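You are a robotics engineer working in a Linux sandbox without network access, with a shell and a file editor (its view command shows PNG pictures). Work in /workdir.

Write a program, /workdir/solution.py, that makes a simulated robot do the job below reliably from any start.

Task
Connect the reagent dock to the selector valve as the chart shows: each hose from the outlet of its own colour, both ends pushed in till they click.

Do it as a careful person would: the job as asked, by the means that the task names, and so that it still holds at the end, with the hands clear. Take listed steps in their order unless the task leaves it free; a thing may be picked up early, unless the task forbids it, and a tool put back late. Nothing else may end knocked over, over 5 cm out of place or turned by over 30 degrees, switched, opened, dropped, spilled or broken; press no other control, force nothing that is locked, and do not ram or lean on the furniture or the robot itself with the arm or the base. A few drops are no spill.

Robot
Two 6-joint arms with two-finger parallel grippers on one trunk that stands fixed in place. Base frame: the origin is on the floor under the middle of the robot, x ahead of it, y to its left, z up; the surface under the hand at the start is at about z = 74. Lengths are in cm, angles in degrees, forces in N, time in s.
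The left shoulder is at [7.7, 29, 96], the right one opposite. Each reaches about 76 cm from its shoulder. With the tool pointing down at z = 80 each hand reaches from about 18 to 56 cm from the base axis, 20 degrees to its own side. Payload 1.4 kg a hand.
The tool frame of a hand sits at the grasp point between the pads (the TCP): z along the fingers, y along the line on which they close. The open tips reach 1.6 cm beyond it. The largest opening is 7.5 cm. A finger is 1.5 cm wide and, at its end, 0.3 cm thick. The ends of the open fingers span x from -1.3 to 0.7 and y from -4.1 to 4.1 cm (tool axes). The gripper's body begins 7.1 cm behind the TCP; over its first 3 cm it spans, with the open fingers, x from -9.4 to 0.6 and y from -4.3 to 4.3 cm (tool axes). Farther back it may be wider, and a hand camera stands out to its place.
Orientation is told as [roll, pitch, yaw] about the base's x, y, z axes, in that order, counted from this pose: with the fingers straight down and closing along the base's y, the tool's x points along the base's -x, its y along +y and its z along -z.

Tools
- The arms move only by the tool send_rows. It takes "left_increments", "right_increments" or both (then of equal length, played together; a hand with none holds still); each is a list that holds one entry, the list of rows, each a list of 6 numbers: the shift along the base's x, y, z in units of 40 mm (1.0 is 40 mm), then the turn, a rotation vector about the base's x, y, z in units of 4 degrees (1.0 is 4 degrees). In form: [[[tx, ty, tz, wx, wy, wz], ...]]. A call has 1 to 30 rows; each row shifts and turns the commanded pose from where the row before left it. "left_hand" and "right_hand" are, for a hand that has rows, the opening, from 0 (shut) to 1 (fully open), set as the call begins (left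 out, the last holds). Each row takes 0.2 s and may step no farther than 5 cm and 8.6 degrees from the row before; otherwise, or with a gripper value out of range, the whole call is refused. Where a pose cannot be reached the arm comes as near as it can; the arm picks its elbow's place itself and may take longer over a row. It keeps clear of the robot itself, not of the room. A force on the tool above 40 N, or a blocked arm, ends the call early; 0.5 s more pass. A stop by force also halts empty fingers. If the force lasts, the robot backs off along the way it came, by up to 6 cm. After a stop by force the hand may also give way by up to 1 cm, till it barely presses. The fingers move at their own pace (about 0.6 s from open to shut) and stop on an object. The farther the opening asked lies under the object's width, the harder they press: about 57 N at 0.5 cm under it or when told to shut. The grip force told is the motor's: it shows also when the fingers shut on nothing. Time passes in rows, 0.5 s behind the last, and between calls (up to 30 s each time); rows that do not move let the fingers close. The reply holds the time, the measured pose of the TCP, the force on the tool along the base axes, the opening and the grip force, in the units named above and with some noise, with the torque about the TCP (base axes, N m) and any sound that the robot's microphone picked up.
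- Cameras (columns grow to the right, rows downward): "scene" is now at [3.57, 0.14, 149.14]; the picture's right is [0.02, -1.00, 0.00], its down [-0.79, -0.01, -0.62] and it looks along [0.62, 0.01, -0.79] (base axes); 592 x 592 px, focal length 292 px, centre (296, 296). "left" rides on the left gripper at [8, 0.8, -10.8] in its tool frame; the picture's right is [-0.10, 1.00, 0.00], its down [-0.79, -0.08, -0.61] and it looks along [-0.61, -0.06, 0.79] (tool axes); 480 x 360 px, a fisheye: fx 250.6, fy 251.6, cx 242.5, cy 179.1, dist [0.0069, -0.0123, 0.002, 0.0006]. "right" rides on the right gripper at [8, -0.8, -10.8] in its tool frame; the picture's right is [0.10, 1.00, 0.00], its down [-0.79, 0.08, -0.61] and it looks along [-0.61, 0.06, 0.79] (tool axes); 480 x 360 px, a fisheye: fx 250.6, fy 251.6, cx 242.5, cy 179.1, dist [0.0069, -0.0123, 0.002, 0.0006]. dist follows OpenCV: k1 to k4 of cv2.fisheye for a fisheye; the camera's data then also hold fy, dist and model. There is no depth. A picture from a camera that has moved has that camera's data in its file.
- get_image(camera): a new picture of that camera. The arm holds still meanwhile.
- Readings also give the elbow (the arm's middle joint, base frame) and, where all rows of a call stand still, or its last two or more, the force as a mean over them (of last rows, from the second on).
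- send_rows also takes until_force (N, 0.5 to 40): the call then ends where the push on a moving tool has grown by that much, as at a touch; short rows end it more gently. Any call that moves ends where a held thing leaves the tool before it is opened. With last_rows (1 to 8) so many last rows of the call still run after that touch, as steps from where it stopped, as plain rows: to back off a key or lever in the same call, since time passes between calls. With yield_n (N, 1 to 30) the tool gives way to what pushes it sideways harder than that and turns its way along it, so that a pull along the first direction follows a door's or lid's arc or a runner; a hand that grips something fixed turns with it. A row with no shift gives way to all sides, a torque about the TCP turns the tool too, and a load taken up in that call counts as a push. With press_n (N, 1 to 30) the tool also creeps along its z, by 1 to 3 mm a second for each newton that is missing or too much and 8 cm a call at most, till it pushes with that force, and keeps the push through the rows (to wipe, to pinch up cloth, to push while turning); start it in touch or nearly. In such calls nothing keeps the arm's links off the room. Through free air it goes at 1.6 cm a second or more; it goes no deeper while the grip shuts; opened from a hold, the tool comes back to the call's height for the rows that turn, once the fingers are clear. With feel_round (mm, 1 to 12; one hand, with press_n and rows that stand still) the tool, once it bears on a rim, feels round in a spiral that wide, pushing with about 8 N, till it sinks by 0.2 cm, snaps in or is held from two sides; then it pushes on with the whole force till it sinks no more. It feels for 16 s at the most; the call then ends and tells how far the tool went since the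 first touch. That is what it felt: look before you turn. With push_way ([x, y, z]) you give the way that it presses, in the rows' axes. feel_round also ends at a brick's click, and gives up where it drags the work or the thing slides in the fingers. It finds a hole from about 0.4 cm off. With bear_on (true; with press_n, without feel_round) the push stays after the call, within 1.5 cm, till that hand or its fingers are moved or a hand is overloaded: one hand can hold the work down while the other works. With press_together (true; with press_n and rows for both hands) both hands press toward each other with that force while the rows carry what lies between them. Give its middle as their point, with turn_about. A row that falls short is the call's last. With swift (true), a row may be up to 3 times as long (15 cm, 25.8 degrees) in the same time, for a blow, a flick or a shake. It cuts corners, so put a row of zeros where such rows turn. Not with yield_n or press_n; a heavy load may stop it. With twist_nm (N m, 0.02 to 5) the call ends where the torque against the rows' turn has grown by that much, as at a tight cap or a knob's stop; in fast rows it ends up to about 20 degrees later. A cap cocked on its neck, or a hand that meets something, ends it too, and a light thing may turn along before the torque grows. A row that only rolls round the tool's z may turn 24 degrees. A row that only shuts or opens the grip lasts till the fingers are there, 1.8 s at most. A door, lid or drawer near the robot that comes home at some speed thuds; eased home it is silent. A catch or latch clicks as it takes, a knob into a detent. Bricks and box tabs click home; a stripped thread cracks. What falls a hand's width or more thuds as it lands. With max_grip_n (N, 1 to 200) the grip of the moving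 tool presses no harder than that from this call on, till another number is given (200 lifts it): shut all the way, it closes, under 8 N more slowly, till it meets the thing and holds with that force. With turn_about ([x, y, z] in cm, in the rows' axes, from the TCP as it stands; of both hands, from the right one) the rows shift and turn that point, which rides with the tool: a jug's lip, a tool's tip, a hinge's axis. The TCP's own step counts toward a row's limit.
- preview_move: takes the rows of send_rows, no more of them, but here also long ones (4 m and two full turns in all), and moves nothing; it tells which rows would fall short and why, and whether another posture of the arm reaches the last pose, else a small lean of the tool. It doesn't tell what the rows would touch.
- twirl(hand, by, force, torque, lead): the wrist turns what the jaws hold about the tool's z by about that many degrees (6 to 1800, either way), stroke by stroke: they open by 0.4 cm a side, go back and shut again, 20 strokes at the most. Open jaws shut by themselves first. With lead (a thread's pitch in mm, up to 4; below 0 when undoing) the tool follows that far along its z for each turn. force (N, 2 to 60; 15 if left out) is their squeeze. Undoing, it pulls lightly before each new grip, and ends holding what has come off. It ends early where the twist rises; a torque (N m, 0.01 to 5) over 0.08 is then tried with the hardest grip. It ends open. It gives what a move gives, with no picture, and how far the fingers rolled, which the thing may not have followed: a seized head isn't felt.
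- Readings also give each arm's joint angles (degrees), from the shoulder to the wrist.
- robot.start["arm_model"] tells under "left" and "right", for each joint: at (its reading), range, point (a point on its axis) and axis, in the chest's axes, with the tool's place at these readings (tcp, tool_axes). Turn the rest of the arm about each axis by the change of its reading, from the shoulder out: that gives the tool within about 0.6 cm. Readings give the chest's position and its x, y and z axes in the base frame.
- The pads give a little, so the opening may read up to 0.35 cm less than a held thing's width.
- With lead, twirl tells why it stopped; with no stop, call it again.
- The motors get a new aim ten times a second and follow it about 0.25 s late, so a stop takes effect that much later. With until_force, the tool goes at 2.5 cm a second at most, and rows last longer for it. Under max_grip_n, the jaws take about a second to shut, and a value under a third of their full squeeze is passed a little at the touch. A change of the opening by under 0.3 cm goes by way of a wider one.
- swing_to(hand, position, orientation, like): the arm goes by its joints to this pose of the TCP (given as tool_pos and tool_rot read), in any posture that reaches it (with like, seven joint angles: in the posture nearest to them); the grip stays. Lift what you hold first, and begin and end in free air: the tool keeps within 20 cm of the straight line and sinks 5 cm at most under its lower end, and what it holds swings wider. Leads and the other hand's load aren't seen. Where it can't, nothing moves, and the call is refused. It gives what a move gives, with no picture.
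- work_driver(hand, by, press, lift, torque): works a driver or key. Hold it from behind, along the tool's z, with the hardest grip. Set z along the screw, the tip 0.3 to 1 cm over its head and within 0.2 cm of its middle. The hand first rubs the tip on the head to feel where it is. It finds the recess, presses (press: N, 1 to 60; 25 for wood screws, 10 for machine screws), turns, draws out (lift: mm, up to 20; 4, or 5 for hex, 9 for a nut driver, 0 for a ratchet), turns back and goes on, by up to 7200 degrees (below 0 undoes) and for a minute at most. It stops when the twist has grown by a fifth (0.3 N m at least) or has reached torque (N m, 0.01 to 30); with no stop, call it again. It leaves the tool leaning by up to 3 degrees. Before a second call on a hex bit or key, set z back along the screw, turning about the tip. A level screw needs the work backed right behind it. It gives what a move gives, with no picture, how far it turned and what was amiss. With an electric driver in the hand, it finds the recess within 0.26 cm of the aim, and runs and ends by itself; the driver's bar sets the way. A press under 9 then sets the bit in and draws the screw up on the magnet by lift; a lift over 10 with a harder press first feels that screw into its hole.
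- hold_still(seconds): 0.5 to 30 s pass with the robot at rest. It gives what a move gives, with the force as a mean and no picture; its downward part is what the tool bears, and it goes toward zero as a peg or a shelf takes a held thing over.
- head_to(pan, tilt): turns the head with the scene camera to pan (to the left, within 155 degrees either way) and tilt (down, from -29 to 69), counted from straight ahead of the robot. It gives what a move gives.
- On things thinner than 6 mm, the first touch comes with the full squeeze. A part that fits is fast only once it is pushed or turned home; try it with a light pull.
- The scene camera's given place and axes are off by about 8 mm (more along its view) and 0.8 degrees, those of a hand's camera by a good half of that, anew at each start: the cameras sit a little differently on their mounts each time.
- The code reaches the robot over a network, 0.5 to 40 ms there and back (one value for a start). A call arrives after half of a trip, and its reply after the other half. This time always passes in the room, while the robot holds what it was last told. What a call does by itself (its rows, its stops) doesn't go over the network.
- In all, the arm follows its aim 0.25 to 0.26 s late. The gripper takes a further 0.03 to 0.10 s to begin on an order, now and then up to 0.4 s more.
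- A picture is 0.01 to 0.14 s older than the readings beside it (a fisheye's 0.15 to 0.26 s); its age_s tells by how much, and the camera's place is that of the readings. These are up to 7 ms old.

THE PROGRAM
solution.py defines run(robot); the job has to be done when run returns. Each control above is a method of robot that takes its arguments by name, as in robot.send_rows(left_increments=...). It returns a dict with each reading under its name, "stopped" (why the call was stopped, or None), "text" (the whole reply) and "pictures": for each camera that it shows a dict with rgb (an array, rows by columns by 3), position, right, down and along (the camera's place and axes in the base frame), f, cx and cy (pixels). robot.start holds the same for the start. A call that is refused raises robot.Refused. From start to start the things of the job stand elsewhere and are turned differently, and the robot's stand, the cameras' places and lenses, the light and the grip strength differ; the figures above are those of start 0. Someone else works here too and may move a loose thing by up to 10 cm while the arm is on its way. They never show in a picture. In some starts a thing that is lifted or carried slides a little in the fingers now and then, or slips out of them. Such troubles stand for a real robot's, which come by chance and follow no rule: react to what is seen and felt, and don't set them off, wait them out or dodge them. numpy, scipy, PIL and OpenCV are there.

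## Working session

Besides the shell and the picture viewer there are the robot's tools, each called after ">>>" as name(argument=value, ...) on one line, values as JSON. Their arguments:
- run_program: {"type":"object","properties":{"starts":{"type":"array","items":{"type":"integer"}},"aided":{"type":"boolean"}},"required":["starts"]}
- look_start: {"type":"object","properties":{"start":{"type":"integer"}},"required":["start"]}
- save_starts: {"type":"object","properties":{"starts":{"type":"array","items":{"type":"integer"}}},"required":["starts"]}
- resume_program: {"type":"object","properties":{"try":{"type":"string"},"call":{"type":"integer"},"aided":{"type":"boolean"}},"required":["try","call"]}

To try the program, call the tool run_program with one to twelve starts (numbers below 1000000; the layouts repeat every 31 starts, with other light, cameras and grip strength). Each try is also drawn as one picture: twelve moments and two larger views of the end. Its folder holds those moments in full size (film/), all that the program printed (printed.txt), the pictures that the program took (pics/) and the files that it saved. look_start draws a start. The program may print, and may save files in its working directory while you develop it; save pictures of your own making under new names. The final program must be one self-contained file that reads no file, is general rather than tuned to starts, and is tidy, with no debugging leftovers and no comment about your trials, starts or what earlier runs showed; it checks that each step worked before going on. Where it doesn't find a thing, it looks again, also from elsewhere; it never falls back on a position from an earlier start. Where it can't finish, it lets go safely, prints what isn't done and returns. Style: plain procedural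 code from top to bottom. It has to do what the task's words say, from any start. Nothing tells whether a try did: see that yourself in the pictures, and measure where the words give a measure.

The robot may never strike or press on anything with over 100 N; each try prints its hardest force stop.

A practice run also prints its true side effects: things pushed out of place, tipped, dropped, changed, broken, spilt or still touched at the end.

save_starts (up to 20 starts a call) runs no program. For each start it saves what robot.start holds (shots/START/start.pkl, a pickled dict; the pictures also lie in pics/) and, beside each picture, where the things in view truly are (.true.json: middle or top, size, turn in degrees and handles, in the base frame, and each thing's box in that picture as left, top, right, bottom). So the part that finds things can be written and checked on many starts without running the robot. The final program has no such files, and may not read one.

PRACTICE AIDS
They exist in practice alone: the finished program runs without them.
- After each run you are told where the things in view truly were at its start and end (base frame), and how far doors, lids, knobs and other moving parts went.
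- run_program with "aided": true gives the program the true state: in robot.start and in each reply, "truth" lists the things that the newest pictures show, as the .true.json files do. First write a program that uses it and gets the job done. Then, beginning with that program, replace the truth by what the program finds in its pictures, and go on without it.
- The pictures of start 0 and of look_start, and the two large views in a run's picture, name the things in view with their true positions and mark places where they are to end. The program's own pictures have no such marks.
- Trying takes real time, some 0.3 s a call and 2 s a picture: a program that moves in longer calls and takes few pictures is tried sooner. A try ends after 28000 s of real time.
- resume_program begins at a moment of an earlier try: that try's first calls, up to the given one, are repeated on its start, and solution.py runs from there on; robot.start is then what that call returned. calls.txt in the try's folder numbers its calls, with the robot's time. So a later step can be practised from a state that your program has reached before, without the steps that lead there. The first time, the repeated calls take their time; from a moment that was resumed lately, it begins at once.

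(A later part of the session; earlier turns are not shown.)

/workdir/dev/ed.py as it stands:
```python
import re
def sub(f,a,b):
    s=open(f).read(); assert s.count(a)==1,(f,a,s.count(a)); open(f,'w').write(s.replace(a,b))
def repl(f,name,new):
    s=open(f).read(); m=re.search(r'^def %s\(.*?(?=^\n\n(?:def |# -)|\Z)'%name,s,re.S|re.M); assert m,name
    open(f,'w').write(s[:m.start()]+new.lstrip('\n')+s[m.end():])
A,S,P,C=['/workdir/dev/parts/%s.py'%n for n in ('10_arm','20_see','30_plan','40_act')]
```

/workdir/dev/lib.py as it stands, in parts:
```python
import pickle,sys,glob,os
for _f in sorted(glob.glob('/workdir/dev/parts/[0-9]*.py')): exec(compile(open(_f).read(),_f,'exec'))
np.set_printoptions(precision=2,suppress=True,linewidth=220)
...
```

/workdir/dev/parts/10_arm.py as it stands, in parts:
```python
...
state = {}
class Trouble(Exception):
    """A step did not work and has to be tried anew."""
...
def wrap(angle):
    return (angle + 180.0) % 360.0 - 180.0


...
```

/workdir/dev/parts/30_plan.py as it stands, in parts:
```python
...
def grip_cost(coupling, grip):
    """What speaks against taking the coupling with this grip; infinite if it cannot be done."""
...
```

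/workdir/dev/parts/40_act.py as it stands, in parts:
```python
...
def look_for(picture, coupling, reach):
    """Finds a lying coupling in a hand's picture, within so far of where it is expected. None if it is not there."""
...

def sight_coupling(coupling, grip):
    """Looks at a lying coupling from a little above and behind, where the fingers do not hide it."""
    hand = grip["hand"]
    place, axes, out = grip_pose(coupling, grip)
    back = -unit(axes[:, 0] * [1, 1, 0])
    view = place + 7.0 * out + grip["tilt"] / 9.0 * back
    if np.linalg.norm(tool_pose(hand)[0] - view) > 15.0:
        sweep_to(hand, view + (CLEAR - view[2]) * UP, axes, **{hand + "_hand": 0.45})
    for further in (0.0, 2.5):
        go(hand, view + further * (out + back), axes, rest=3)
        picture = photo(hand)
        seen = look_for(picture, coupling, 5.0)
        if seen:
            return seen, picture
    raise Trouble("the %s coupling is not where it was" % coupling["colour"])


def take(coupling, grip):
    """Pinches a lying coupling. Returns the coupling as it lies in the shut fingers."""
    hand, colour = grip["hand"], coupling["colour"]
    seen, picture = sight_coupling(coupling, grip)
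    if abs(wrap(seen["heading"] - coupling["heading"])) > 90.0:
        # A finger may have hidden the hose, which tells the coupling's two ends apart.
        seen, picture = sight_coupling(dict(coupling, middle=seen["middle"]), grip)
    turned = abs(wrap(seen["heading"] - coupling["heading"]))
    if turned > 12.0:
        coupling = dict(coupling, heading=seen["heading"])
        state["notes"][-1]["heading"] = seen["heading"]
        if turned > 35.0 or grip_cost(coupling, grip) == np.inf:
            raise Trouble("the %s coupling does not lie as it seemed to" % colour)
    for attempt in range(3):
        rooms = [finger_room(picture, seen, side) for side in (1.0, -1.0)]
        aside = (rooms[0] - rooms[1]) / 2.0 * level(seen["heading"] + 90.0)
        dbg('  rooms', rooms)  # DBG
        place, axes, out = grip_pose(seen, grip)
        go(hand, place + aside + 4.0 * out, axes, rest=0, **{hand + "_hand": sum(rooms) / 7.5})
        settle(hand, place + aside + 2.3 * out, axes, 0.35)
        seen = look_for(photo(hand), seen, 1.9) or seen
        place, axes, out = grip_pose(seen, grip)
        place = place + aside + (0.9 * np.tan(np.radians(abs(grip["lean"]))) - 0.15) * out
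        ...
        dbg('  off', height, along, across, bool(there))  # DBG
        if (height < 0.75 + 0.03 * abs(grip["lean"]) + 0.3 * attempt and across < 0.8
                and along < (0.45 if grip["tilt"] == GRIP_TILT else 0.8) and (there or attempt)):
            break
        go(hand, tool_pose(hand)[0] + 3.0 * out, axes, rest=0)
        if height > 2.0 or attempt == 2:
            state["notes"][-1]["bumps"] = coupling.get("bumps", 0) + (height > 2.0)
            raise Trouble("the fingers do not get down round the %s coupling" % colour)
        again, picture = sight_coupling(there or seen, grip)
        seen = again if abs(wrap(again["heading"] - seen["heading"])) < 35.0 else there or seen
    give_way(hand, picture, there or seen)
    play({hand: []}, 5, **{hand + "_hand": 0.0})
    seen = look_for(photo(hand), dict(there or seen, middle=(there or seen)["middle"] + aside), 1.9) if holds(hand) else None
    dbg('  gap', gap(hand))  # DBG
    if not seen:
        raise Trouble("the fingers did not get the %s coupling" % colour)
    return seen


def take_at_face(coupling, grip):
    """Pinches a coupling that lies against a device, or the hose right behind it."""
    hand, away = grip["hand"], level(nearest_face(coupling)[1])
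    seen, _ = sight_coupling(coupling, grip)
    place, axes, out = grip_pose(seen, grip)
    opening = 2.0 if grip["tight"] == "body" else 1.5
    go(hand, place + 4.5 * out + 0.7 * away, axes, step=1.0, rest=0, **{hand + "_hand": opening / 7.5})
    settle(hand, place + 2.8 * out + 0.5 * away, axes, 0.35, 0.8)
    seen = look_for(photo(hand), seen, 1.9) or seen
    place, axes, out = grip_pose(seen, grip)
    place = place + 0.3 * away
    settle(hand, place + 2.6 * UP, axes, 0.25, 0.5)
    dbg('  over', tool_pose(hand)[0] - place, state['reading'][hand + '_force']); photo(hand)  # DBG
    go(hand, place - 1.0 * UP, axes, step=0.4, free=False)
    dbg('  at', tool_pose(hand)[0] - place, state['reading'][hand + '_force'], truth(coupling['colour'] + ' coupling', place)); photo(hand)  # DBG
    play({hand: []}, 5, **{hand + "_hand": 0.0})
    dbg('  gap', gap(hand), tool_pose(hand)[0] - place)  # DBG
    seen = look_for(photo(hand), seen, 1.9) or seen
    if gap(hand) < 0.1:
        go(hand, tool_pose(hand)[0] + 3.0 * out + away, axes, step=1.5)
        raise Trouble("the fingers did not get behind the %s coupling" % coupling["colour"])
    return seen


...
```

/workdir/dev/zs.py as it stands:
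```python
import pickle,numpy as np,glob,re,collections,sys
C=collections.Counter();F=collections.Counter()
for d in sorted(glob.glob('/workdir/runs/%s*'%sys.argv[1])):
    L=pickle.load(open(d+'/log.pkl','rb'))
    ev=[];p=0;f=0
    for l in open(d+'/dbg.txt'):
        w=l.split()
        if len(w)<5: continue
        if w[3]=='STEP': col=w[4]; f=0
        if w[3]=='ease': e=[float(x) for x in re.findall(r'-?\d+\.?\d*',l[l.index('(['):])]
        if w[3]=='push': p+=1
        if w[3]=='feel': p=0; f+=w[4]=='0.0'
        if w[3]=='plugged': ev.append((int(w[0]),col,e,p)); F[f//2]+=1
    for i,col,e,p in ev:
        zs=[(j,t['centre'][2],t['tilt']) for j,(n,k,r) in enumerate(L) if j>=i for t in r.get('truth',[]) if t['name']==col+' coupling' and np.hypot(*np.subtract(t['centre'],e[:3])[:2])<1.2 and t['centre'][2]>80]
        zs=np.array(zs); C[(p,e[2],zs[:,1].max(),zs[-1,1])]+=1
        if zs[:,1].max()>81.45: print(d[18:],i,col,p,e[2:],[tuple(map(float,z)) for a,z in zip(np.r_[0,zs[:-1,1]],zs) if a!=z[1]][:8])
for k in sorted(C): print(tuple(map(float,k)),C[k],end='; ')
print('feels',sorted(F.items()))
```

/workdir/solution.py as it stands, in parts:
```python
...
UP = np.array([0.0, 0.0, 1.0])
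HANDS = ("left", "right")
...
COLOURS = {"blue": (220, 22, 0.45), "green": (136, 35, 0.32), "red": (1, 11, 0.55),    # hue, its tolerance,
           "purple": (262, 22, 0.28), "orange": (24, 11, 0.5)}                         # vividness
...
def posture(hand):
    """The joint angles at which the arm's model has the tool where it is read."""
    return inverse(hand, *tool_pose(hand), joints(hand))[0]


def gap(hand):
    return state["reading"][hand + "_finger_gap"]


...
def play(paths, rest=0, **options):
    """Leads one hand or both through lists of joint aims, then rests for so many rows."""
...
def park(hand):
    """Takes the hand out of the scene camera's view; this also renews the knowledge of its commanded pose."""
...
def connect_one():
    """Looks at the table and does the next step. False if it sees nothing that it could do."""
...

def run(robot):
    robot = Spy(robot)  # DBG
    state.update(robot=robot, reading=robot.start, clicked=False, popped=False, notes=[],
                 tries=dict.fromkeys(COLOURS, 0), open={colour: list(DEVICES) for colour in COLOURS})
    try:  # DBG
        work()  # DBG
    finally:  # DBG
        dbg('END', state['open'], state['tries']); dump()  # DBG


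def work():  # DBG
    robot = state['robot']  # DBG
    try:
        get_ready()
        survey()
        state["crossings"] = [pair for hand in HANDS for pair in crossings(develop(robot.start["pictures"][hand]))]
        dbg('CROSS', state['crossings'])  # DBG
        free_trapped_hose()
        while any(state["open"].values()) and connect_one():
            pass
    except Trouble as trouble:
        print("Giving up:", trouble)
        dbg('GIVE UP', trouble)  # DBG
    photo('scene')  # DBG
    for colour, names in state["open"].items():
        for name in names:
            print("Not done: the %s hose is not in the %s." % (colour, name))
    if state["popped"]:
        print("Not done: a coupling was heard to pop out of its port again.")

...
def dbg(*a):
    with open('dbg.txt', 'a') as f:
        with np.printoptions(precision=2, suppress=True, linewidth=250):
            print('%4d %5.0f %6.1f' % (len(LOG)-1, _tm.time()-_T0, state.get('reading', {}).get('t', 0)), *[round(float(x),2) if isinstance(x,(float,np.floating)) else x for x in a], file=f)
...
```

```bash
cd /workdir; cat > /tmp/e.py <<'EOF'
exec(open('/workdir/dev/ed.py').read())
sub(C,'''        again, picture = sight_coupling(there or seen, grip)
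        seen = again if abs(wrap(again["heading"] - seen["heading"])) < 35.0 else there or seen
''','''        seen, picture = sight_coupling(there or seen, grip, 1.9)
''')
sub(C,'def sight_coupling(coupling, grip):','def sight_coupling(coupling, grip, reach):')
sub(C,'seen = look_for(picture, coupling, 5.0)','seen = look_for(picture, coupling, reach)')
s=open(C).read()
a=s.index('def take(coupling, grip):')
b=s.index('    for attempt in range(3):\n        rooms')
s=s[:a]+'''def approach(coupling, grip):
    """Sights a coupling that was seen from afar, and makes sure that the planned grip still suits it."""
    seen, picture = sight_coupling(coupling, grip, 5.0)
    if abs(wrap(seen["heading"] - coupling["heading"])) > 90.0:
        # A finger may have hidden the hose, which tells the coupling's two ends apart.
        seen, picture = sight_coupling(dict(coupling, middle=seen["middle"]), grip, 5.0)
    turned = abs(wrap(seen["heading"] - coupling["heading"]))
    if turned > 12.0:
        state["notes"][-1]["heading"] = seen["heading"]
        if turned > 35.0 or "tight" not in grip and grip_cost(dict(coupling, heading=seen["heading"]), grip) == np.inf:
            raise Trouble("the %s coupling does not lie as it seemed to" % coupling["colour"])
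    return seen, picture


def take(coupling, grip):
    """Pinches a lying coupling. Returns the coupling as it lies in the shut fingers."""
    hand, colour = grip["hand"], coupling["colour"]
    seen, picture = approach(coupling, grip)
'''+s[b:]
s=s.replace('seen, _ = sight_coupling(coupling, grip)','seen, _ = approach(coupling, grip)')
open(C,'w').write(s)
EOF
python3 /tmp/e.py; grep -n "sight_coupling\|approach(" dev/parts/40_act.py; dev/mk.sh
```

```text
52:def sight_coupling(coupling, grip, reach):
69:def approach(coupling, grip):
71:    seen, picture = sight_coupling(coupling, grip, 5.0)
74:        seen, picture = sight_coupling(dict(coupling, middle=seen["middle"]), grip, 5.0)
86:    seen, picture = approach(coupling, grip)
113:        seen, picture = sight_coupling(there or seen, grip, 1.9)
126:    seen, _ = approach(coupling, grip)
built
```

>>> run_program(starts=[37,117,119,115,114,123,120,109,105,97,148,150], aided=true)

```text
start 37: the program ran to its end; ended at 701 s after 537 calls; force stops 0; side effects: none; picture: runs/052_start37/film.png
truly, at the start (base frame, cm): blue hose middle [31.7, 12.0, 74.3]; blue coupling middle [32.0, 39.3, 74.7], turned 1.0 degrees; blue coupling middle [32.0, -15.3, 74.6], turned 0.0 degrees; green hose middle [40.9, 0.1, 74.3]; green coupling middle [36.8, 27.0, 74.7], turned 10.0 degrees; green coupling middle [45.6, -26.7, 74.6], turned 3.0 degrees; red hose middle [28.1, 4.3, 74.3]; red coupling middle [25.0, 31.4, 74.7], turned 8.0 degrees; red coupling middle [31.7, -22.7, 74.6], turned 7.0 degrees; purple hose middle [41.6, 9.7, 74.3]; purple coupling middle [41.3, 36.8, 74.7], turned 10.0 degrees; purple coupling middle [41.2, -17.5, 74.6], turned 2.0 degrees; orange hose middle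 [35.1, 11.0, 74.3]; orange coupling middle [35.4, 38.3, 74.7], turned 1.0 degrees; orange coupling middle [35.4, -16.3, 74.6], turned 0.0 degrees; reagent dock middle [52.9, 24.4, 77.3], turned -96.0 degrees
truly, at the end (base frame, cm): blue hose middle [48.7, 18.8, 85.0]; blue coupling middle [49.8, 35.2, 81.4], turned -162.0 degrees; blue coupling middle [47.3, -0.8, 81.4], turned -158.0 degrees; green hose middle [53.1, 11.1, 87.9]; green coupling middle [49.3, 30.1, 81.4], turned -160.0 degrees; green coupling middle [47.3, -9.2, 81.4], turned -157.0 degrees; red hose middle [45.8, 16.7, 81.7]; red coupling middle [48.7, 24.9, 81.4], turned 155.0 degrees; red coupling middle [47.3, 3.4, 81.4], turned -158.0 degrees; purple hose middle [46.3, 3.9, 80.9]; purple coupling middle [48.1, 19.7, 81.4], turned -163.0 degrees; purple coupling middle [47.3, -13.4, 81.4], turned -152.0 degrees; orange hose middle [47.0, 4.7, 80.7]; orange coupling middle [47.6, 14.6, 81.4], turned 156.0 degrees; orange coupling middle [47.3, -5.0, 81.4], turned -112.0 degrees; head block middle [30.0, 62.6, 74.7], turned -90.0 degrees

start 117: the program ran to its end; ended at 767 s after 605 calls; force stops 0; side effects: none; picture: runs/052_start117/film.png
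truly, at the start (base frame, cm): blue hose middle [39.0, 26.8, 74.3]; blue coupling middle [43.4, 53.7, 74.7], turned -8.0 degrees; blue coupling middle [36.1, -0.1, 74.7], turned -3.0 degrees; green hose middle [38.7, 5.5, 74.3]; green coupling middle [42.7, 32.5, 74.7], turned -7.0 degrees; green coupling middle [35.1, -21.4, 74.6], turned -6.0 degrees; red hose middle [33.9, 14.6, 74.7]; red coupling middle [32.7, 41.7, 74.6], turned 2.0 degrees; red coupling middle [41.1, -11.0, 74.6], turned 29.0 degrees; purple hose middle [47.7, 10.6, 74.3]; purple coupling middle [48.1, 37.8, 74.7], turned 0.0 degrees; purple coupling middle [47.8, -16.7, 74.6], turned 0.0 degrees; orange hose middle [35.4, 7.3, 74.3]; orange coupling middle [29.9, 33.5, 74.6], turned 25.0 degrees; orange coupling middle [40.7, -19.3, 74.6], turned 4.0 degrees; reagent dock middle [58.4, 29.2, 77.3], turned -94.0 degrees
truly, at the end (base frame, cm): blue hose middle [53.4, 22.0, 80.7]; blue coupling middle [54.9, 39.9, 81.4], turned 153.0 degrees; blue coupling middle [57.6, 5.6, 81.4], turned -172.0 degrees; green hose middle [53.7, 15.7, 83.0]; green coupling middle [54.5, 34.7, 81.4], turned -160.0 degrees; green coupling middle [55.2, -2.5, 81.4], turned 98.0 degrees; red hose middle [50.7, 18.9, 80.1]; red coupling middle [54.1, 29.5, 81.4], turned 107.0 degrees; red coupling middle [58.8, 9.6, 81.4], turned -162.0 degrees; purple hose middle [55.2, 8.6, 83.2]; purple coupling middle [53.8, 24.3, 81.4], turned 154.0 degrees; purple coupling middle [54.1, -6.5, 81.4], turned -172.0 degrees; orange hose middle [51.8, 8.2, 79.9]; orange coupling middle [53.4, 19.1, 81.4], turned -162.0 degrees; orange coupling middle [56.4, 1.5, 81.4], turned 145.0 degrees
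Trying again: the red hose lies against the blue coupling

start 119: the program ran to its end; ended at 570 s after 435 calls; force stops 0; side effects: none; picture: runs/052_start119/film.png
truly, at the start (base frame, cm): blue hose middle [37.3, 7.3, 74.4]; blue coupling middle [37.0, 34.5, 74.7], turned 1.0 degrees; blue coupling middle [43.3, -18.5, 75.1], turned 30.0 degrees; green hose middle [43.5, 3.0, 74.2]; green coupling middle [43.8, 30.3, 74.7], turned 1.0 degrees; green coupling middle [43.8, -24.2, 74.7], turned 7.0 degrees; red hose middle [31.4, 3.8, 74.3]; red coupling middle [32.6, 31.1, 74.7], turned -1.0 degrees; red coupling middle [30.6, -23.4, 74.6], turned -2.0 degrees; purple hose middle [41.5, -3.8, 74.3]; purple coupling middle [47.1, 21.8, 74.7], turned 13.0 degrees; purple coupling middle [35.1, -29.8, 74.6], turned -4.0 degrees; orange hose middle [41.8, -7.3, 74.4]; orange coupling middle [40.8, 20.0, 74.7], turned 1.0 degrees; orange coupling middle [43.8, -34.4, 74.6], turned 4.0 degrees; reagent dock middle [58.5, 21.4, 77.3], turned -92.0 degrees
truly, at the end (base frame, cm): blue hose middle [60.3, 14.1, 86.6]; blue coupling middle [54.6, 31.9, 81.4], turned -162.0 degrees; blue coupling middle [54.4, -5.6, 81.4], turned -156.0 degrees; green hose middle [57.5, 7.6, 88.4]; green coupling middle [54.4, 26.7, 81.4], turned -159.0 degrees; green coupling middle [53.9, -14.0, 81.4], turned -158.0 degrees; red hose middle [53.1, 14.6, 82.4]; red coupling middle [54.3, 21.5, 81.4], turned -161.0 degrees; red coupling middle [54.6, -1.4, 81.4], turned -160.0 degrees; purple hose middle [57.0, 1.3, 84.6]; purple coupling middle [54.1, 16.3, 81.4], turned -160.0 degrees; purple coupling middle [53.7, -18.2, 81.4], turned -159.0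 degrees; orange hose middle [58.3, 2.6, 82.9]; orange coupling middle [53.9, 11.1, 81.4], turned -162.0 degrees; orange coupling middle [54.2, -9.8, 81.4], turned -162.0 degrees; head block middle [35.0, 57.6, 74.7], turned -90.0 degrees

start 115: the program ran to its end; ended at 651 s after 503 calls; force stops 0; side effects: none; picture: runs/052_start115/film.png
truly, at the start (base frame, cm): blue hose middle [37.1, 20.4, 74.4]; blue coupling middle [34.9, 46.4, 74.7], turned -11.0 degrees; blue coupling middle [43.2, -5.6, 74.6], turned 0.0 degrees; green hose middle [39.1, 3.0, 74.3]; green coupling middle [40.8, 29.4, 74.7], turned -18.0 degrees; green coupling middle [40.4, -23.8, 74.6], turned -3.0 degrees; red hose middle [33.8, 17.8, 74.3]; red coupling middle [39.5, 44.2, 74.7], turned -3.0 degrees; red coupling middle [28.6, -8.9, 74.6], turned -11.0 degrees; purple hose middle [43.6, -0.1, 74.3]; purple coupling middle [42.4, 27.2, 74.7], turned 2.0 degrees; purple coupling middle [45.5, -27.2, 74.6], turned 4.0 degrees; orange hose middle [39.5, 19.6, 74.4]; orange coupling middle [44.8, 46.4, 74.7], turned -10.0 degrees; orange coupling middle [34.9, -7.1, 74.6], turned -3.0 degrees; reagent dock middle [53.5, 24.2, 77.3], turned -86.0 degrees
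truly, at the end (base frame, cm): blue hose middle [51.1, 19.1, 84.1]; blue coupling middle [48.5, 34.3, 81.4], turned -101.0 degrees; blue coupling middle [51.6, -0.9, 81.4], turned -156.0 degrees; green hose middle [55.1, 11.0, 88.2]; green coupling middle [48.9, 29.1, 81.4], turned -151.0 degrees; green coupling middle [51.0, -9.3, 81.4], turned -159.0 degrees; red hose middle [51.1, 8.5, 84.3]; red coupling middle [49.3, 23.9, 81.4], turned 166.0 degrees; red coupling middle [52.0, 3.2, 81.4], turned -162.0 degrees; purple hose middle [57.3, 3.9, 86.8]; purple coupling middle [49.7, 18.7, 81.4], turned -155.0 degrees; purple coupling middle [50.7, -13.5, 81.4], turned -150.0 degrees; orange hose middle [52.9, 5.6, 81.2]; orange coupling middle [50.0, 13.5, 81.4], turned 163.0 degrees; orange coupling middle [51.3, -5.1, 81.4], turned -72.0 degrees; head block middle [30.0, 62.6, 74.7], turned -90.0 degrees

start 114: the program ran to its end; ended at 695 s after 559 calls; force stops 0; side effects: none; picture: runs/052_start114/film.png
truly, at the start (base frame, cm): blue hose middle [30.3, 16.7, 74.3]; blue coupling middle [30.0, 43.8, 74.7], turned 2.0 degrees; blue coupling middle [32.3, -10.4, 74.7], turned 3.0 degrees; green hose middle [42.2, 18.8, 74.3]; green coupling middle [48.2, 45.4, 74.7], turned -14.0 degrees; green coupling middle [36.8, -7.8, 74.6], turned -6.0 degrees; red hose middle [32.5, -2.7, 74.4]; red coupling middle [28.0, 23.7, 74.7], turned -4.0 degrees; red coupling middle [36.8, -29.2, 74.6], turned -1.0 degrees; purple hose middle [41.2, 15.1, 74.3]; purple coupling middle [41.2, 41.5, 74.6], turned 166.0 degrees; purple coupling middle [40.8, -11.1, 74.7], turned 158.0 degrees; orange hose middle [32.2, 4.8, 74.3]; orange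 coupling middle [34.8, 31.6, 74.7], turned 7.0 degrees; orange coupling middle [27.5, -21.6, 74.6], turned -1.0 degrees; reagent dock middle [52.3, 23.6, 77.3], turned -88.0 degrees
truly, at the end (base frame, cm): blue hose middle [47.8, 18.7, 82.8]; blue coupling middle [51.5, 34.4, 81.4], turned -163.0 degrees; blue coupling middle [48.5, -0.1, 81.4], turned -164.0 degrees; green hose middle [55.4, 10.0, 86.0]; green coupling middle [50.9, 29.3, 81.4], turned 150.0 degrees; green coupling middle [47.8, -8.5, 81.4], turned 173.0 degrees; red hose middle [49.6, 11.9, 80.5]; red coupling middle [50.2, 24.1, 81.4], turned 60.0 degrees; red coupling middle [48.8, 4.1, 81.4], turned -164.0 degrees; purple hose middle [55.3, 4.0, 85.7]; purple coupling middle [49.6, 18.9, 81.4], turned -166.0 degrees; purple coupling middle [47.4, -12.7, 81.4], turned -156.0 degrees; orange hose middle [49.2, -0.9, 84.8]; orange coupling middle [48.9, 13.8, 81.3], turned 148.0 degrees; orange coupling middle [48.2, -4.3, 81.4], turned -165.0 degrees; head block middle [30.0, 62.6, 74.7], turned -90.0 degrees

start 123: the program ran to its end; ended at 642 s after 499 calls; force stops 0; side effects: none; picture: runs/052_start123/film.png
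truly, at the start (base frame, cm): blue hose middle [40.8, 5.0, 74.4]; blue coupling middle [35.5, 30.9, 74.7], turned 2.0 degrees; blue coupling middle [48.5, -20.6, 74.6], turned 6.0 degrees; green hose middle [44.7, 7.6, 74.4]; green coupling middle [44.2, 34.7, 74.6], turned -178.0 degrees; green coupling middle [41.7, -19.3, 74.7], turned 177.0 degrees; red hose middle [31.6, 13.3, 74.3]; red coupling middle [29.1, 40.5, 74.7], turned 7.0 degrees; red coupling middle [34.6, -13.7, 74.6], turned 6.0 degrees; purple hose middle [46.9, 20.1, 74.3]; purple coupling middle [47.3, 47.4, 74.7], turned 0.0 degrees; purple coupling middle [47.2, -7.1, 74.6], turned 2.0 degrees; orange hose middle [40.5, 18.6, 74.3]; orange coupling middle [38.1, 45.5, 74.7], turned 10.0 degrees; orange coupling middle [40.2, -8.0, 74.6], turned 9.0 degrees; reagent dock middle [58.3, 30.3, 77.3], turned -88.0 degrees
truly, at the end (base frame, cm): blue hose middle [53.2, 21.3, 80.5]; blue coupling middle [53.7, 40.5, 81.4], turned 69.0 degrees; blue coupling middle [54.5, 3.6, 81.4], turned -156.0 degrees; green hose middle [58.4, 16.0, 88.3]; green coupling middle [53.9, 35.3, 81.4], turned -111.0 degrees; green coupling middle [54.0, -4.8, 81.4], turned 154.0 degrees; red hose middle [52.9, 23.3, 82.3]; red coupling middle [54.1, 30.1, 81.4], turned -157.0 degrees; red coupling middle [54.7, 7.8, 81.4], turned -160.0 degrees; purple hose middle [60.6, 8.5, 86.6]; purple coupling middle [54.3, 24.9, 81.4], turned 153.0 degrees; purple coupling middle [53.7, -9.0, 81.4], turned -159.0 degrees; orange hose middle [62.9, 10.8, 84.8]; orange coupling middle [54.4, 19.7, 81.4], turned 159.0 degrees; orange coupling middle [54.2, -0.6, 81.4], turned -88.0 degrees
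Trying again: the purple coupling sits badly in the fingers

start 120: the program ran to its end; ended at 596 s after 454 calls; force stops 0; side effects: none; picture: runs/052_start120/film.png
truly, at the start (base frame, cm): blue hose middle [29.0, 1.1, 74.3]; blue coupling middle [28.4, 28.4, 74.7], turned 3.0 degrees; blue coupling middle [30.0, -26.1, 74.6], turned 2.0 degrees; green hose middle [43.7, 3.0, 74.3]; green coupling middle [43.6, 30.2, 74.7], turned 5.0 degrees; green coupling middle [43.8, -24.3, 74.6], turned 0.0 degrees; red hose middle [34.0, 13.9, 74.3]; red coupling middle [34.4, 41.2, 74.7], turned 1.0 degrees; red coupling middle [34.0, -13.4, 74.6], turned 0.0 degrees; purple hose middle [40.7, -6.6, 74.3]; purple coupling middle [46.4, 19.9, 74.7], turned -6.0 degrees; purple coupling middle [35.6, -33.3, 74.6], turned -13.0 degrees; orange hose middle [41.0, 16.5, 74.3]; orange coupling middle [46.0, 43.1, 74.7], turned -4.0 degrees; orange coupling middle [41.5, -9.5, 74.7], turned 21.0 degrees; reagent dock middle [58.4, 17.7, 77.3], turned -88.0 degrees
truly, at the end (base frame, cm): blue hose middle [53.6, 13.4, 85.2]; blue coupling middle [53.7, 27.9, 81.4], turned -155.0 degrees; blue coupling middle [53.2, -6.0, 81.4], turned -159.0 degrees; green hose middle [55.0, 5.4, 84.5]; green coupling middle [54.0, 22.7, 81.4], turned -110.0 degrees; green coupling middle [52.9, -14.4, 81.4], turned 154.0 degrees; red hose middle [51.1, 7.1, 81.8]; red coupling middle [54.2, 17.5, 81.4], turned 159.0 degrees; red coupling middle [53.4, -1.8, 81.4], turned -155.0 degrees; purple hose middle [52.9, -0.5, 83.4]; purple coupling middle [54.4, 12.3, 81.4], turned -154.0 degrees; purple coupling middle [52.8, -18.6, 81.4], turned -159.0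 degrees; orange hose middle [54.8, 4.0, 83.4]; orange coupling middle [54.6, 7.1, 81.4], turned 161.0 degrees; orange coupling middle [53.1, -10.2, 81.4], turned -64.0 degrees; head block middle [35.0, 57.6, 74.7], turned -90.0 degrees

start 109: the program ran to its end; ended at 608 s after 486 calls; force stops 0; side effects: none; picture: runs/052_start109/film.png
truly, at the start (base frame, cm): blue hose middle [24.4, 0.8, 74.4]; blue coupling middle [24.3, 27.2, 74.7], turned -13.0 degrees; blue coupling middle [27.4, -25.9, 74.6], turned -3.0 degrees; green hose middle [41.3, 1.2, 74.4]; green coupling middle [38.7, 27.9, 74.7], turned -1.0 degrees; green coupling middle [47.2, -25.2, 74.6], turned 8.0 degrees; red hose middle [25.7, 14.4, 74.3]; red coupling middle [29.9, 41.3, 74.7], turned -7.0 degrees; red coupling middle [22.9, -12.3, 74.6], turned 4.0 degrees; purple hose middle [41.1, 14.7, 74.3]; purple coupling middle [39.6, 40.8, 74.7], turned 10.0 degrees; purple coupling middle [29.0, -5.1, 74.7], turned -76.0 degrees; orange hose middle [34.3, 7.5, 74.3]; orange coupling middle [35.5, 34.8, 74.7], turned 0.0 degrees; orange coupling middle [33.7, -19.7, 74.6], turned -2.0 degrees; reagent dock middle [52.4, 26.5, 77.3], turned -92.0 degrees
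truly, at the end (base frame, cm): blue hose middle [49.6, 19.9, 84.3]; blue coupling middle [48.6, 37.1, 81.4], turned -160.0 degrees; blue coupling middle [52.0, 0.3, 81.4], turned -158.0 degrees; green hose middle [55.3, 12.7, 87.3]; green coupling middle [48.4, 31.9, 81.4], turned 156.0 degrees; green coupling middle [52.0, -8.1, 81.4], turned -141.0 degrees; red hose middle [48.4, 19.1, 83.6]; red coupling middle [48.2, 26.7, 81.4], turned -160.0 degrees; red coupling middle [52.0, 4.5, 81.4], turned -158.0 degrees; purple hose middle [56.5, 5.4, 87.5]; purple coupling middle [48.0, 21.5, 81.4], turned 142.0 degrees; purple coupling middle [52.0, -12.3, 81.4], turned -112.0 degrees; orange hose middle [49.7, 2.1, 81.3]; orange coupling middle [47.8, 16.3, 81.4], turned 155.0 degrees; orange coupling middle [52.0, -3.9, 81.4], turned -157.0 degrees; head block middle [30.0, 62.6, 74.7], turned -90.0 degrees

start 105: the program ran to its end; ended at 665 s after 522 calls; force stops 0; side effects: none; picture: runs/052_start105/film.png
truly, at the start (base frame, cm): blue hose middle [30.3, -3.4, 74.3]; blue coupling middle [31.7, 23.9, 74.7], turned -2.0 degrees; blue coupling middle [29.4, -30.6, 74.6], turned -2.0 degrees; green hose middle [47.6, -1.6, 74.3]; green coupling middle [44.8, 25.4, 74.7], turned 8.0 degrees; green coupling middle [51.2, -28.5, 74.6], turned 5.0 degrees; red hose middle [35.6, 13.1, 74.3]; red coupling middle [40.4, 39.9, 74.7], turned -9.0 degrees; red coupling middle [31.3, -13.8, 74.6], turned -10.0 degrees; purple hose middle [47.4, -0.3, 74.3]; purple coupling middle [48.5, 27.0, 74.7], turned 0.0 degrees; purple coupling middle [46.8, -27.5, 74.6], turned 2.0 degrees; orange hose middle [36.5, 0.0, 74.3]; orange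 coupling middle [39.3, 27.1, 74.7], turned -5.0 degrees; orange coupling middle [34.1, -27.1, 74.6], turned -5.0 degrees; head block middle [35.0, 57.6, 74.7], turned -90.0 degrees
truly, at the end (base frame, cm): blue hose middle [54.9, 14.7, 86.3]; blue coupling middle [54.9, 29.9, 81.4], turned -160.0 degrees; blue coupling middle [54.4, -5.2, 81.4], turned -160.0 degrees; green hose middle [60.2, 6.4, 85.7]; green coupling middle [54.7, 24.7, 81.4], turned -160.0 degrees; green coupling middle [54.3, -13.6, 81.4], turned -157.0 degrees; red hose middle [53.2, 5.9, 82.2]; red coupling middle [54.4, 19.5, 81.4], turned 157.0 degrees; red coupling middle [54.5, -1.0, 81.4], turned -158.0 degrees; purple hose middle [53.7, -2.4, 83.1]; purple coupling middle [54.2, 14.3, 81.4], turned 158.0 degrees; purple coupling middle [54.3, -17.8, 81.4], turned 173.0 degrees; orange hose middle [54.0, -5.9, 82.7]; orange coupling middle [54.0, 9.1, 81.4], turned 154.0 degrees; orange coupling middle [54.4, -9.4, 81.4], turned -161.0 degrees; head block middle [35.0, 57.6, 74.7], turned -90.0 degrees

start 97: the program ran to its end; ended at 729 s after 571 calls; force stops 0; side effects: none; picture: runs/052_start97/film.png
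truly, at the start (base frame, cm): blue hose middle [30.0, 22.2, 74.3]; blue coupling middle [29.3, 49.5, 74.7], turned 3.0 degrees; blue coupling middle [31.1, -5.0, 74.6], turned 2.0 degrees; green hose middle [40.3, 8.4, 74.5]; green coupling middle [33.3, 33.1, 74.8], turned -148.0 degrees; green coupling middle [42.0, -18.7, 74.7], turned -175.0 degrees; red hose middle [25.8, 10.2, 74.3]; red coupling middle [24.4, 37.4, 74.7], turned 5.0 degrees; red coupling middle [27.7, -17.0, 74.6], turned 4.0 degrees; purple hose middle [40.0, 18.9, 74.3]; purple coupling middle [38.2, 45.9, 74.6], turned -172.0 degrees; purple coupling middle [39.4, -8.1, 74.7], turned -175.0 degrees; orange hose middle [33.7, 14.4, 74.3]; orange coupling middle [34.5, 41.7, 74.7], turned 0.0 degrees; orange coupling middle [33.5, -12.8, 74.6], turned -1.0 degrees; reagent dock middle [52.7, 29.8, 77.3], turned -86.0 degrees
truly, at the end (base frame, cm): blue hose middle [49.8, 25.9, 85.5]; blue coupling middle [47.7, 39.8, 81.4], turned -151.0 degrees; blue coupling middle [49.1, 5.9, 81.4], turned -163.0 degrees; green hose middle [46.4, 16.6, 81.0]; green coupling middle [48.1, 34.6, 81.4], turned -153.0 degrees; green coupling middle [48.4, -2.4, 81.4], turned 174.0 degrees; red hose middle [47.7, 25.0, 83.7]; red coupling middle [48.4, 29.5, 81.4], turned -153.0 degrees; red coupling middle [49.5, 10.1, 81.4], turned -161.0 degrees; purple hose middle [47.4, 13.3, 81.8]; purple coupling middle [48.8, 24.3, 81.4], turned -154.0 degrees; purple coupling middle [48.1, -6.6, 81.4], turned -105.0 degrees; orange hose middle [49.0, 17.6, 83.3]; orange coupling middle [49.1, 19.1, 81.4], turned 27.0 degrees; orange coupling middle [48.8, 1.8, 81.4], turned -138.0 degrees; reagent dock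 middle [52.7, 29.8, 77.3], turned -86.0 degrees
Trying again: the fingers did not get behind the purple coupling

start 148: the program ran to its end; ended at 1190 s after 966 calls; force stops 0; side effects: none; picture: runs/052_start148/film.png
truly, at the start (base frame, cm): blue hose middle [39.0, 26.8, 74.3]; blue coupling middle [43.4, 53.7, 74.7], turned -8.0 degrees; blue coupling middle [36.1, -0.1, 74.7], turned -3.0 degrees; green hose middle [38.7, 5.5, 74.3]; green coupling middle [42.7, 32.5, 74.7], turned -7.0 degrees; green coupling middle [35.1, -21.4, 74.6], turned -6.0 degrees; red hose middle [33.9, 14.6, 74.7]; red coupling middle [32.7, 41.7, 74.6], turned 2.0 degrees; red coupling middle [41.1, -11.0, 74.6], turned 29.0 degrees; purple hose middle [47.7, 10.6, 74.3]; purple coupling middle [48.1, 37.8, 74.7], turned 0.0 degrees; purple coupling middle [47.8, -16.7, 74.6], turned 0.0 degrees; orange hose middle [35.4, 7.3, 74.3]; orange coupling middle [29.9, 33.5, 74.6], turned 25.0 degrees; orange coupling middle [40.7, -19.3, 74.6], turned 4.0 degrees; reagent dock middle [58.4, 29.2, 77.3], turned -94.0 degrees
truly, at the end (base frame, cm): blue hose middle [53.3, 22.1, 83.1]; blue coupling middle [54.9, 39.9, 81.4], turned 155.0 degrees; blue coupling middle [57.7, 5.5, 81.4], turned 140.0 degrees; green hose middle [54.3, 15.9, 82.9]; green coupling middle [54.5, 34.7, 81.4], turned -162.0 degrees; green coupling middle [55.3, -2.5, 81.4], turned -173.0 degrees; red hose middle [50.9, 17.4, 79.9]; red coupling middle [54.2, 29.5, 81.4], turned 107.0 degrees; red coupling middle [58.8, 9.6, 81.4], turned -157.0 degrees; purple hose middle [54.7, 9.0, 81.4]; purple coupling middle [53.8, 24.3, 81.4], turned 155.0 degrees;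 purple coupling middle [54.1, -6.5, 81.4], turned -169.0 degrees; orange hose middle [53.2, 11.4, 80.8]; orange coupling middle [53.4, 19.2, 81.4], turned 19.0 degrees; orange coupling middle [56.4, 1.5, 81.4], turned -90.0 degrees; head block middle [35.0, 67.6, 74.7], turned -90.0 degrees
Trying again: the green coupling sits badly in the fingers

start 150: the program ran to its end; ended at 622 s after 483 calls; force stops 0; side effects: none; picture: runs/052_start150/film.png
truly, at the start (base frame, cm): blue hose middle [37.3, 7.3, 74.4]; blue coupling middle [37.0, 34.5, 74.7], turned 1.0 degrees; blue coupling middle [43.3, -18.5, 75.1], turned 30.0 degrees; green hose middle [43.5, 3.0, 74.2]; green coupling middle [43.8, 30.3, 74.7], turned 1.0 degrees; green coupling middle [43.8, -24.2, 74.7], turned 7.0 degrees; red hose middle [31.4, 3.8, 74.3]; red coupling middle [32.6, 31.1, 74.7], turned -1.0 degrees; red coupling middle [30.6, -23.4, 74.6], turned -2.0 degrees; purple hose middle [41.5, -3.8, 74.3]; purple coupling middle [47.1, 21.8, 74.7], turned 13.0 degrees; purple coupling middle [35.1, -29.8, 74.6], turned -4.0 degrees; orange hose middle [41.8, -7.3, 74.4]; orange coupling middle [40.8, 20.0, 74.7], turned 1.0 degrees; orange coupling middle [43.8, -34.4, 74.6], turned 4.0 degrees; reagent dock middle [58.5, 21.4, 77.3], turned -92.0 degrees
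truly, at the end (base frame, cm): blue hose middle [54.9, 12.6, 85.2]; blue coupling middle [54.6, 31.9, 81.4], turned 155.0 degrees; blue coupling middle [54.4, -5.6, 81.4], turned 154.0 degrees; green hose middle [58.1, 7.5, 87.7]; green coupling middle [54.4, 26.7, 81.4], turned -162.0 degrees; green coupling middle [53.9, -13.9, 81.4], turned -160.0 degrees; red hose middle [51.9, 13.0, 81.4]; red coupling middle [54.2, 21.6, 81.4], turned -160.0 degrees; red coupling middle [54.5, -1.4, 81.4], turned -160.0 degrees; purple hose middle [51.9, -0.3, 81.1]; purple coupling middle [54.0, 16.3, 81.3], turned -171.0 degrees; purple coupling middle [53.7, -18.2, 81.4], turned -161.0 degrees; orange hose middle [51.9, -1.2, 80.8]; orange coupling middle [53.9, 11.1, 81.4], turned 152.0 degrees; orange coupling middle [54.1, -9.8, 81.4], turned 154.0 degrees; head block middle [35.0, 57.6, 74.7], turned -90.0 degrees
```

```bash
cd /workdir; ls runs | tail -3; python3 dev/zs.py 052; grep -E "STEP|TROUBLE|no click|late" runs/052_start148/dbg.txt | cut -c1-150; cp -r dev/parts dev/parts_v6
```

```text
052_start150
052_start37
052_start97
(1.0, 81.3, 81.3, 81.3) 1; (1.0, 81.3, 81.4, 81.3) 1; (1.0, 81.3, 81.4, 81.4) 19; (1.0, 81.4, 81.4, 81.4) 97; (2.0, 81.4, 81.4, 81.4) 2; feels [(1, 96), (2, 5), (3, 17), (6, 1), (9, 1)]
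  11    32    9.6 STEP purple dock [48.35 39.   74.7 ] 87.9 {'hand': 'left', 'tilt': 0.0, 'flip': False, 'lean': -10.0, 'cost': 0.8333333333333334} sh
  36    72   47.9 STEP purple dock [46.35 40.25 74.7 ] 71.3 {'hand': 'left', 'tilt': 27.0, 'flip': False, 'lean': 0.0, 'cost': np.float64(0.3892731162
  86   177  110.3 STEP purple valve [ 48.1  -11.75  74.7 ] -81.48 {'hand': 'right', 'tilt': 27.0, 'flip': False, 'lean': 8.0, 'cost': np.float64(1.0)}
 126   270  164.1 STEP blue dock [43.6  55.25 74.7 ] 79.78 {'hand': 'left', 'tilt': 0.0, 'flip': True, 'lean': 0.0, 'cost': 0.0} shift (array([44.6, 5
 153   336  200.0 STEP blue dock [45.6 54.5 74.7] 63.2 {'hand': 'left', 'tilt': 0.0, 'flip': True, 'lean': 0.0, 'cost': 0.0} shift (array([41.6, 52.4,
 178   375  234.4 STEP blue valve [36.35  1.25 74.7 ] -94.75 {'hand': 'right', 'tilt': 0.0, 'flip': False, 'lean': 0.0, 'cost': 0.0} shift (array([32.
 204   427  267.4 STEP blue dock [41.6 54.  74.7] 70.47 {'hand': 'left', 'tilt': 0.0, 'flip': True, 'lean': 0.0, 'cost': 0.0} shift (array([35.6, 52.4
 228   460  300.1 STEP red dock [32.85 42.75 74.7 ] 88.71 {'hand': 'left', 'tilt': 27.0, 'flip': False, 'lean': 0.0, 'cost': np.float64(0.0)} plug  tr
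 268   560  353.9 STEP red valve [39.6  -8.75 74.7 ] -78.85 {'hand': 'right', 'tilt': 27.0, 'flip': False, 'lean': 0.0, 'cost': np.float64(1.333333333
 301   687  399.5     no click, depth 0.59
 342   865  443.7     no click, depth 0.73
 381  1010  487.0     no click, depth 0.67
 420  1192  528.9     no click, depth 0.84
 466  1372  582.0 STEP orange dock [32.35 32.   74.7 ] 111.09 {'hand': 'left', 'tilt': 27.0, 'flip': False, 'lean': 0.0, 'cost': np.float64(0.0)} plug
 531  1507  660.3 STEP orange valve [55.85 10.5  74.7 ] -126.37 {'hand': 'left', 'tilt': 12.0, 'flip': True, 'lean': -20.0, 'cost': 5.266666666666667,
 559  1581  703.6 STEP orange valve [43.1  4.  74.7] 155.77 {'hand': 'left', 'tilt': 0.0, 'flip': False, 'lean': 0.0, 'cost': 0.0} shift (array([37.6,
 585  1626  736.6 STEP orange valve [37.85  6.5  74.7 ] 142.57 {'hand': 'right', 'tilt': 27.0, 'flip': False, 'lean': 0.0, 'cost': np.float64(0.0)} pl
 651  1810  813.0 STEP green valve [ 36.6 -17.   74.7] -117.61 {'hand': 'right', 'tilt': 27.0, 'flip': False, 'lean': 0.0, 'cost': np.float64(0.0)} pl
 694  1897  867.1 STEP green dock [43.6 32.  74.7] 107.03 {'hand': 'left', 'tilt': 27.0, 'flip': False, 'lean': -21.0, 'cost': np.float64(2.625)} plug
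 708  1925  885.0 TROUBLE the green coupling sits badly in the fingers
 713  1937  892.9 STEP green dock [43.6 32.  74.7] 106.07 {'hand': 'left', 'tilt': 0.0, 'flip': False, 'lean': 0.0, 'cost': 0.0} shift (array([39.6, 3
 740  1979  926.6 STEP green dock [40.1  31.25 74.7 ] 113.43 {'hand': 'left', 'tilt': 27.0, 'flip': False, 'lean': 0.0, 'cost': np.float64(0.0)} plug 
 805  2115 1003.5 STEP blue dock [35.6 50.5 74.7] 105.13 {'hand': 'left', 'tilt': 27.0, 'flip': False, 'lean': 0.0, 'cost': np.float64(0.0)} plug  tru
 844  2179 1053.5 STEP blue valve [39.1   2.25 74.7 ] -126.62 {'hand': 'left', 'tilt': 27.0, 'flip': False, 'lean': 0.0, 'cost': np.float64(0.0)} plug
```

```bash
cd /workdir; cat > /tmp/e.py <<'EOF'
exec(open('/workdir/dev/ed.py').read())
s=open(A).read()
open(A,'w').write('''"""Connects the reagent dock to the selector valve as the chart shows.

The head camera finds both devices and reads the chart. Then, one coupling at a time, a hand pinches it on the
table, turns it upright, finds the port with its camera and by feel, and pushes till the click is heard.
A coupling that lies badly is first drawn to a better spot.
"""
'''+s)
sub(C,'''def run(robot):
''','''def withdraw():
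    """Opens both hands and takes them aside."""
    for hand in HANDS:
        try:
            play({hand: [posture(hand)]}, 3, **{hand + "_hand": min(gap(hand) / 7.5 + 0.25, 1.0)})
            park(hand)
        except (Trouble, state["robot"].Refused) as trouble:
            print("The %s hand could not be taken aside: %s" % (hand, trouble))


def connect_all():
    """Goes on till every hose is connected or nothing more can be done."""
    mishaps = 0
    while any(state["open"].values()) and mishaps < 3:
        try:
            if not connect_one():
                return
        except (Trouble, state["robot"].Refused) as trouble:
            print("Starting anew:", trouble)
            dbg('TROUBLE anew', trouble)  # DBG
            mishaps += 1
            withdraw()


def run(robot):
''')
sub(C,'''        while any(state["open"].values()) and connect_one():
            pass
    except Trouble as trouble:
        print("Giving up:", trouble)
        dbg('GIVE UP', trouble)  # DBG
''','''        connect_all()
    except (Trouble, robot.Refused) as trouble:
        print("Giving up:", trouble)
        dbg('GIVE UP', trouble)  # DBG
        withdraw()
''')
EOF
python3 /tmp/e.py
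cat > dev/final.py <<'EOF'
import glob,re,ast
src=''.join(open(f).read() for f in sorted(glob.glob('/workdir/dev/parts/[0-9]*.py')))
src='\n'.join(l for l in src.split('\n') if not l.rstrip().endswith('# DBG'))
src=src.replace('for colour in COLOURS})\n\n\n    try:','for colour in COLOURS})\n    try:')
src=re.sub(r'\n+(# -{20,} .*)\n+',r'\n\n\n\1\n\n',src)
open('/workdir/solution.py','w').write(src.rstrip('\n')+'\n')
t=ast.parse(src)
loads={n.id for n in ast.walk(t) if isinstance(n,ast.Name) and isinstance(n.ctx,ast.Load)}
defs={n.name for n in t.body if isinstance(n,(ast.FunctionDef,ast.ClassDef))}|{n.id for s in t.body if isinstance(s,ast.Assign) for n in ast.walk(s) if isinstance(n,ast.Name) and isinstance(n.ctx,ast.Store)}|{(a.asname or a.name) for s in t.body if isinstance(s,(ast.Import,ast.ImportFrom)) for a in s.names}
print('unused',defs-loads)
import builtins
for f in [n for n in t.body if isinstance(n,ast.FunctionDef)]:
    st={n.id for n in ast.walk(f) if isinstance(n,ast.Name) and isinstance(n.ctx,ast.Store)}|{a.arg for n in ast.walk(f) if isinstance(n,ast.arguments) for a in n.args+([n.kwarg] if n.kwarg else [])}|{n.name for n in ast.walk(f) if isinstance(n,(ast.FunctionDef,ast.ExceptHandler)) and n is not f and n.name}
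    ld={n.id for n in ast.walk(f) if isinstance(n,ast.Name) and isinstance(n.ctx,ast.Load)}
    if st-ld-{'_'}: print(f.name,'unused local',st-ld-{'_'})
    if ld-st-defs-set(dir(builtins)): print(f.name,'UNDEFINED',ld-st-defs-set(dir(builtins)))
print('lines',src.count('\n'),'long',[i+1 for i,l in enumerate(src.split('\n')) if len(l)>120])
EOF
python3 dev/final.py; grep -n -i -E "dbg|truth|pickle|open\(|\bfit'|REPLAY" solution.py; tail -62 solution.py
```

```text
unused {'run'}
lines 1493 long [316, 394, 617, 668, 842, 920, 1036, 1200, 1249, 1435]
        return False
    _, action, grip, *details = min(options, key=lambda option: option[0])
    state["tries"][coupling["colour"]] += 1
    state["notes"].append(dict(colour=coupling["colour"], middle=coupling["middle"], tried=coupling.get("tried", []) + [grip]))
    try:
        action(coupling, grip, *details)
    except Trouble as trouble:
        print("Trying again:", trouble)
        recover(grip["hand"], coupling, name, picture)
    park(grip["hand"])
    return True


def connect_one():
    """Looks at the table and does the next step. False if it sees nothing that it could do."""
    for picture in views():
        for step in next_steps(picture):
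            if do_step(picture, step["coupling"], step["name"], step["grip"]):
                return True
    return False


def withdraw():
    """Opens both hands and takes them aside."""
    for hand in HANDS:
        try:
            play({hand: [posture(hand)]}, 3, **{hand + "_hand": min(gap(hand) / 7.5 + 0.25, 1.0)})
            park(hand)
        except (Trouble, state["robot"].Refused) as trouble:
            print("The %s hand could not be taken aside: %s" % (hand, trouble))


def connect_all():
    """Goes on till every hose is connected or nothing more can be done."""
    mishaps = 0
    while any(state["open"].values()) and mishaps < 3:
        try:
            if not connect_one():
                return
        except (Trouble, state["robot"].Refused) as trouble:
            print("Starting anew:", trouble)
            mishaps += 1
            withdraw()


def run(robot):
    state.update(robot=robot, reading=robot.start, clicked=False, popped=False, notes=[],
                 tries=dict.fromkeys(COLOURS, 0), open={colour: list(DEVICES) for colour in COLOURS})
    try:
        get_ready()
        survey()
        state["crossings"] = [pair for hand in HANDS for pair in crossings(develop(robot.start["pictures"][hand]))]
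        free_trapped_hose()
        connect_all()
    except (Trouble, robot.Refused) as trouble:
        print("Giving up:", trouble)
        withdraw()
    for colour, names in state["open"].items():
        for name in names:
            print("Not done: the %s hose is not in the %s." % (colour, name))
    if state["popped"]:
        print("Not done: a coupling was heard to pop out of its port again.")
```

```bash
cd /workdir; for n in 316 394 617 668 842 920 1036 1200 1249 1435; do sed -n "${n}p" solution.py; done
```

```text
    flat = (np.asarray(pixels, float) - [picture["cx"], picture["cy"]]) / [picture["f"], picture.get("fy", picture["f"])]
            return np.r_[((outline(trial)[0] - edges) * normals).sum(1) * seen / (0.2 * reach), (trial - start) / spread]
            points.append(end + spans * side - np.sign(sign * axis @ (eye - end)) * np.sqrt(radius ** 2 - spans ** 2) * top)
    count, labels, sizes, _ = cv2.connectedComponentsWithStats(cv2.morphologyEx(finger, cv2.MORPH_OPEN, np.ones((7, 7))))
        strays = (plugging_grip(dict(spot, middle=spot["middle"] + [1.0, side, 0.0], heading=spot["heading"] + 6.0 * side), name)
            rank = 30.0 * covering - 200.0 * (len(state["open"][colour]) == 1) - np.mean([end["middle"][0] for end in ends])
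    seen = look_for(photo(hand), dict(there or seen, middle=(there or seen)["middle"] + aside), 1.9) if holds(hand) else None
        go(hand, *plug_pose(ports[index] - back * level(yaw) + rise * UP, yaw, nose, tilt, GRIP_TILT - 90.0 + dip), rest=3)
            go(hand, *plug_pose(nose_place(hand, nose) * [1, 1, 0] + (port[2] + 0.9) * UP, yaw, nose, tilt), step=1.0, rest=0)
    state["notes"].append(dict(colour=coupling["colour"], middle=coupling["middle"], tried=coupling.get("tried", []) + [grip]))
```

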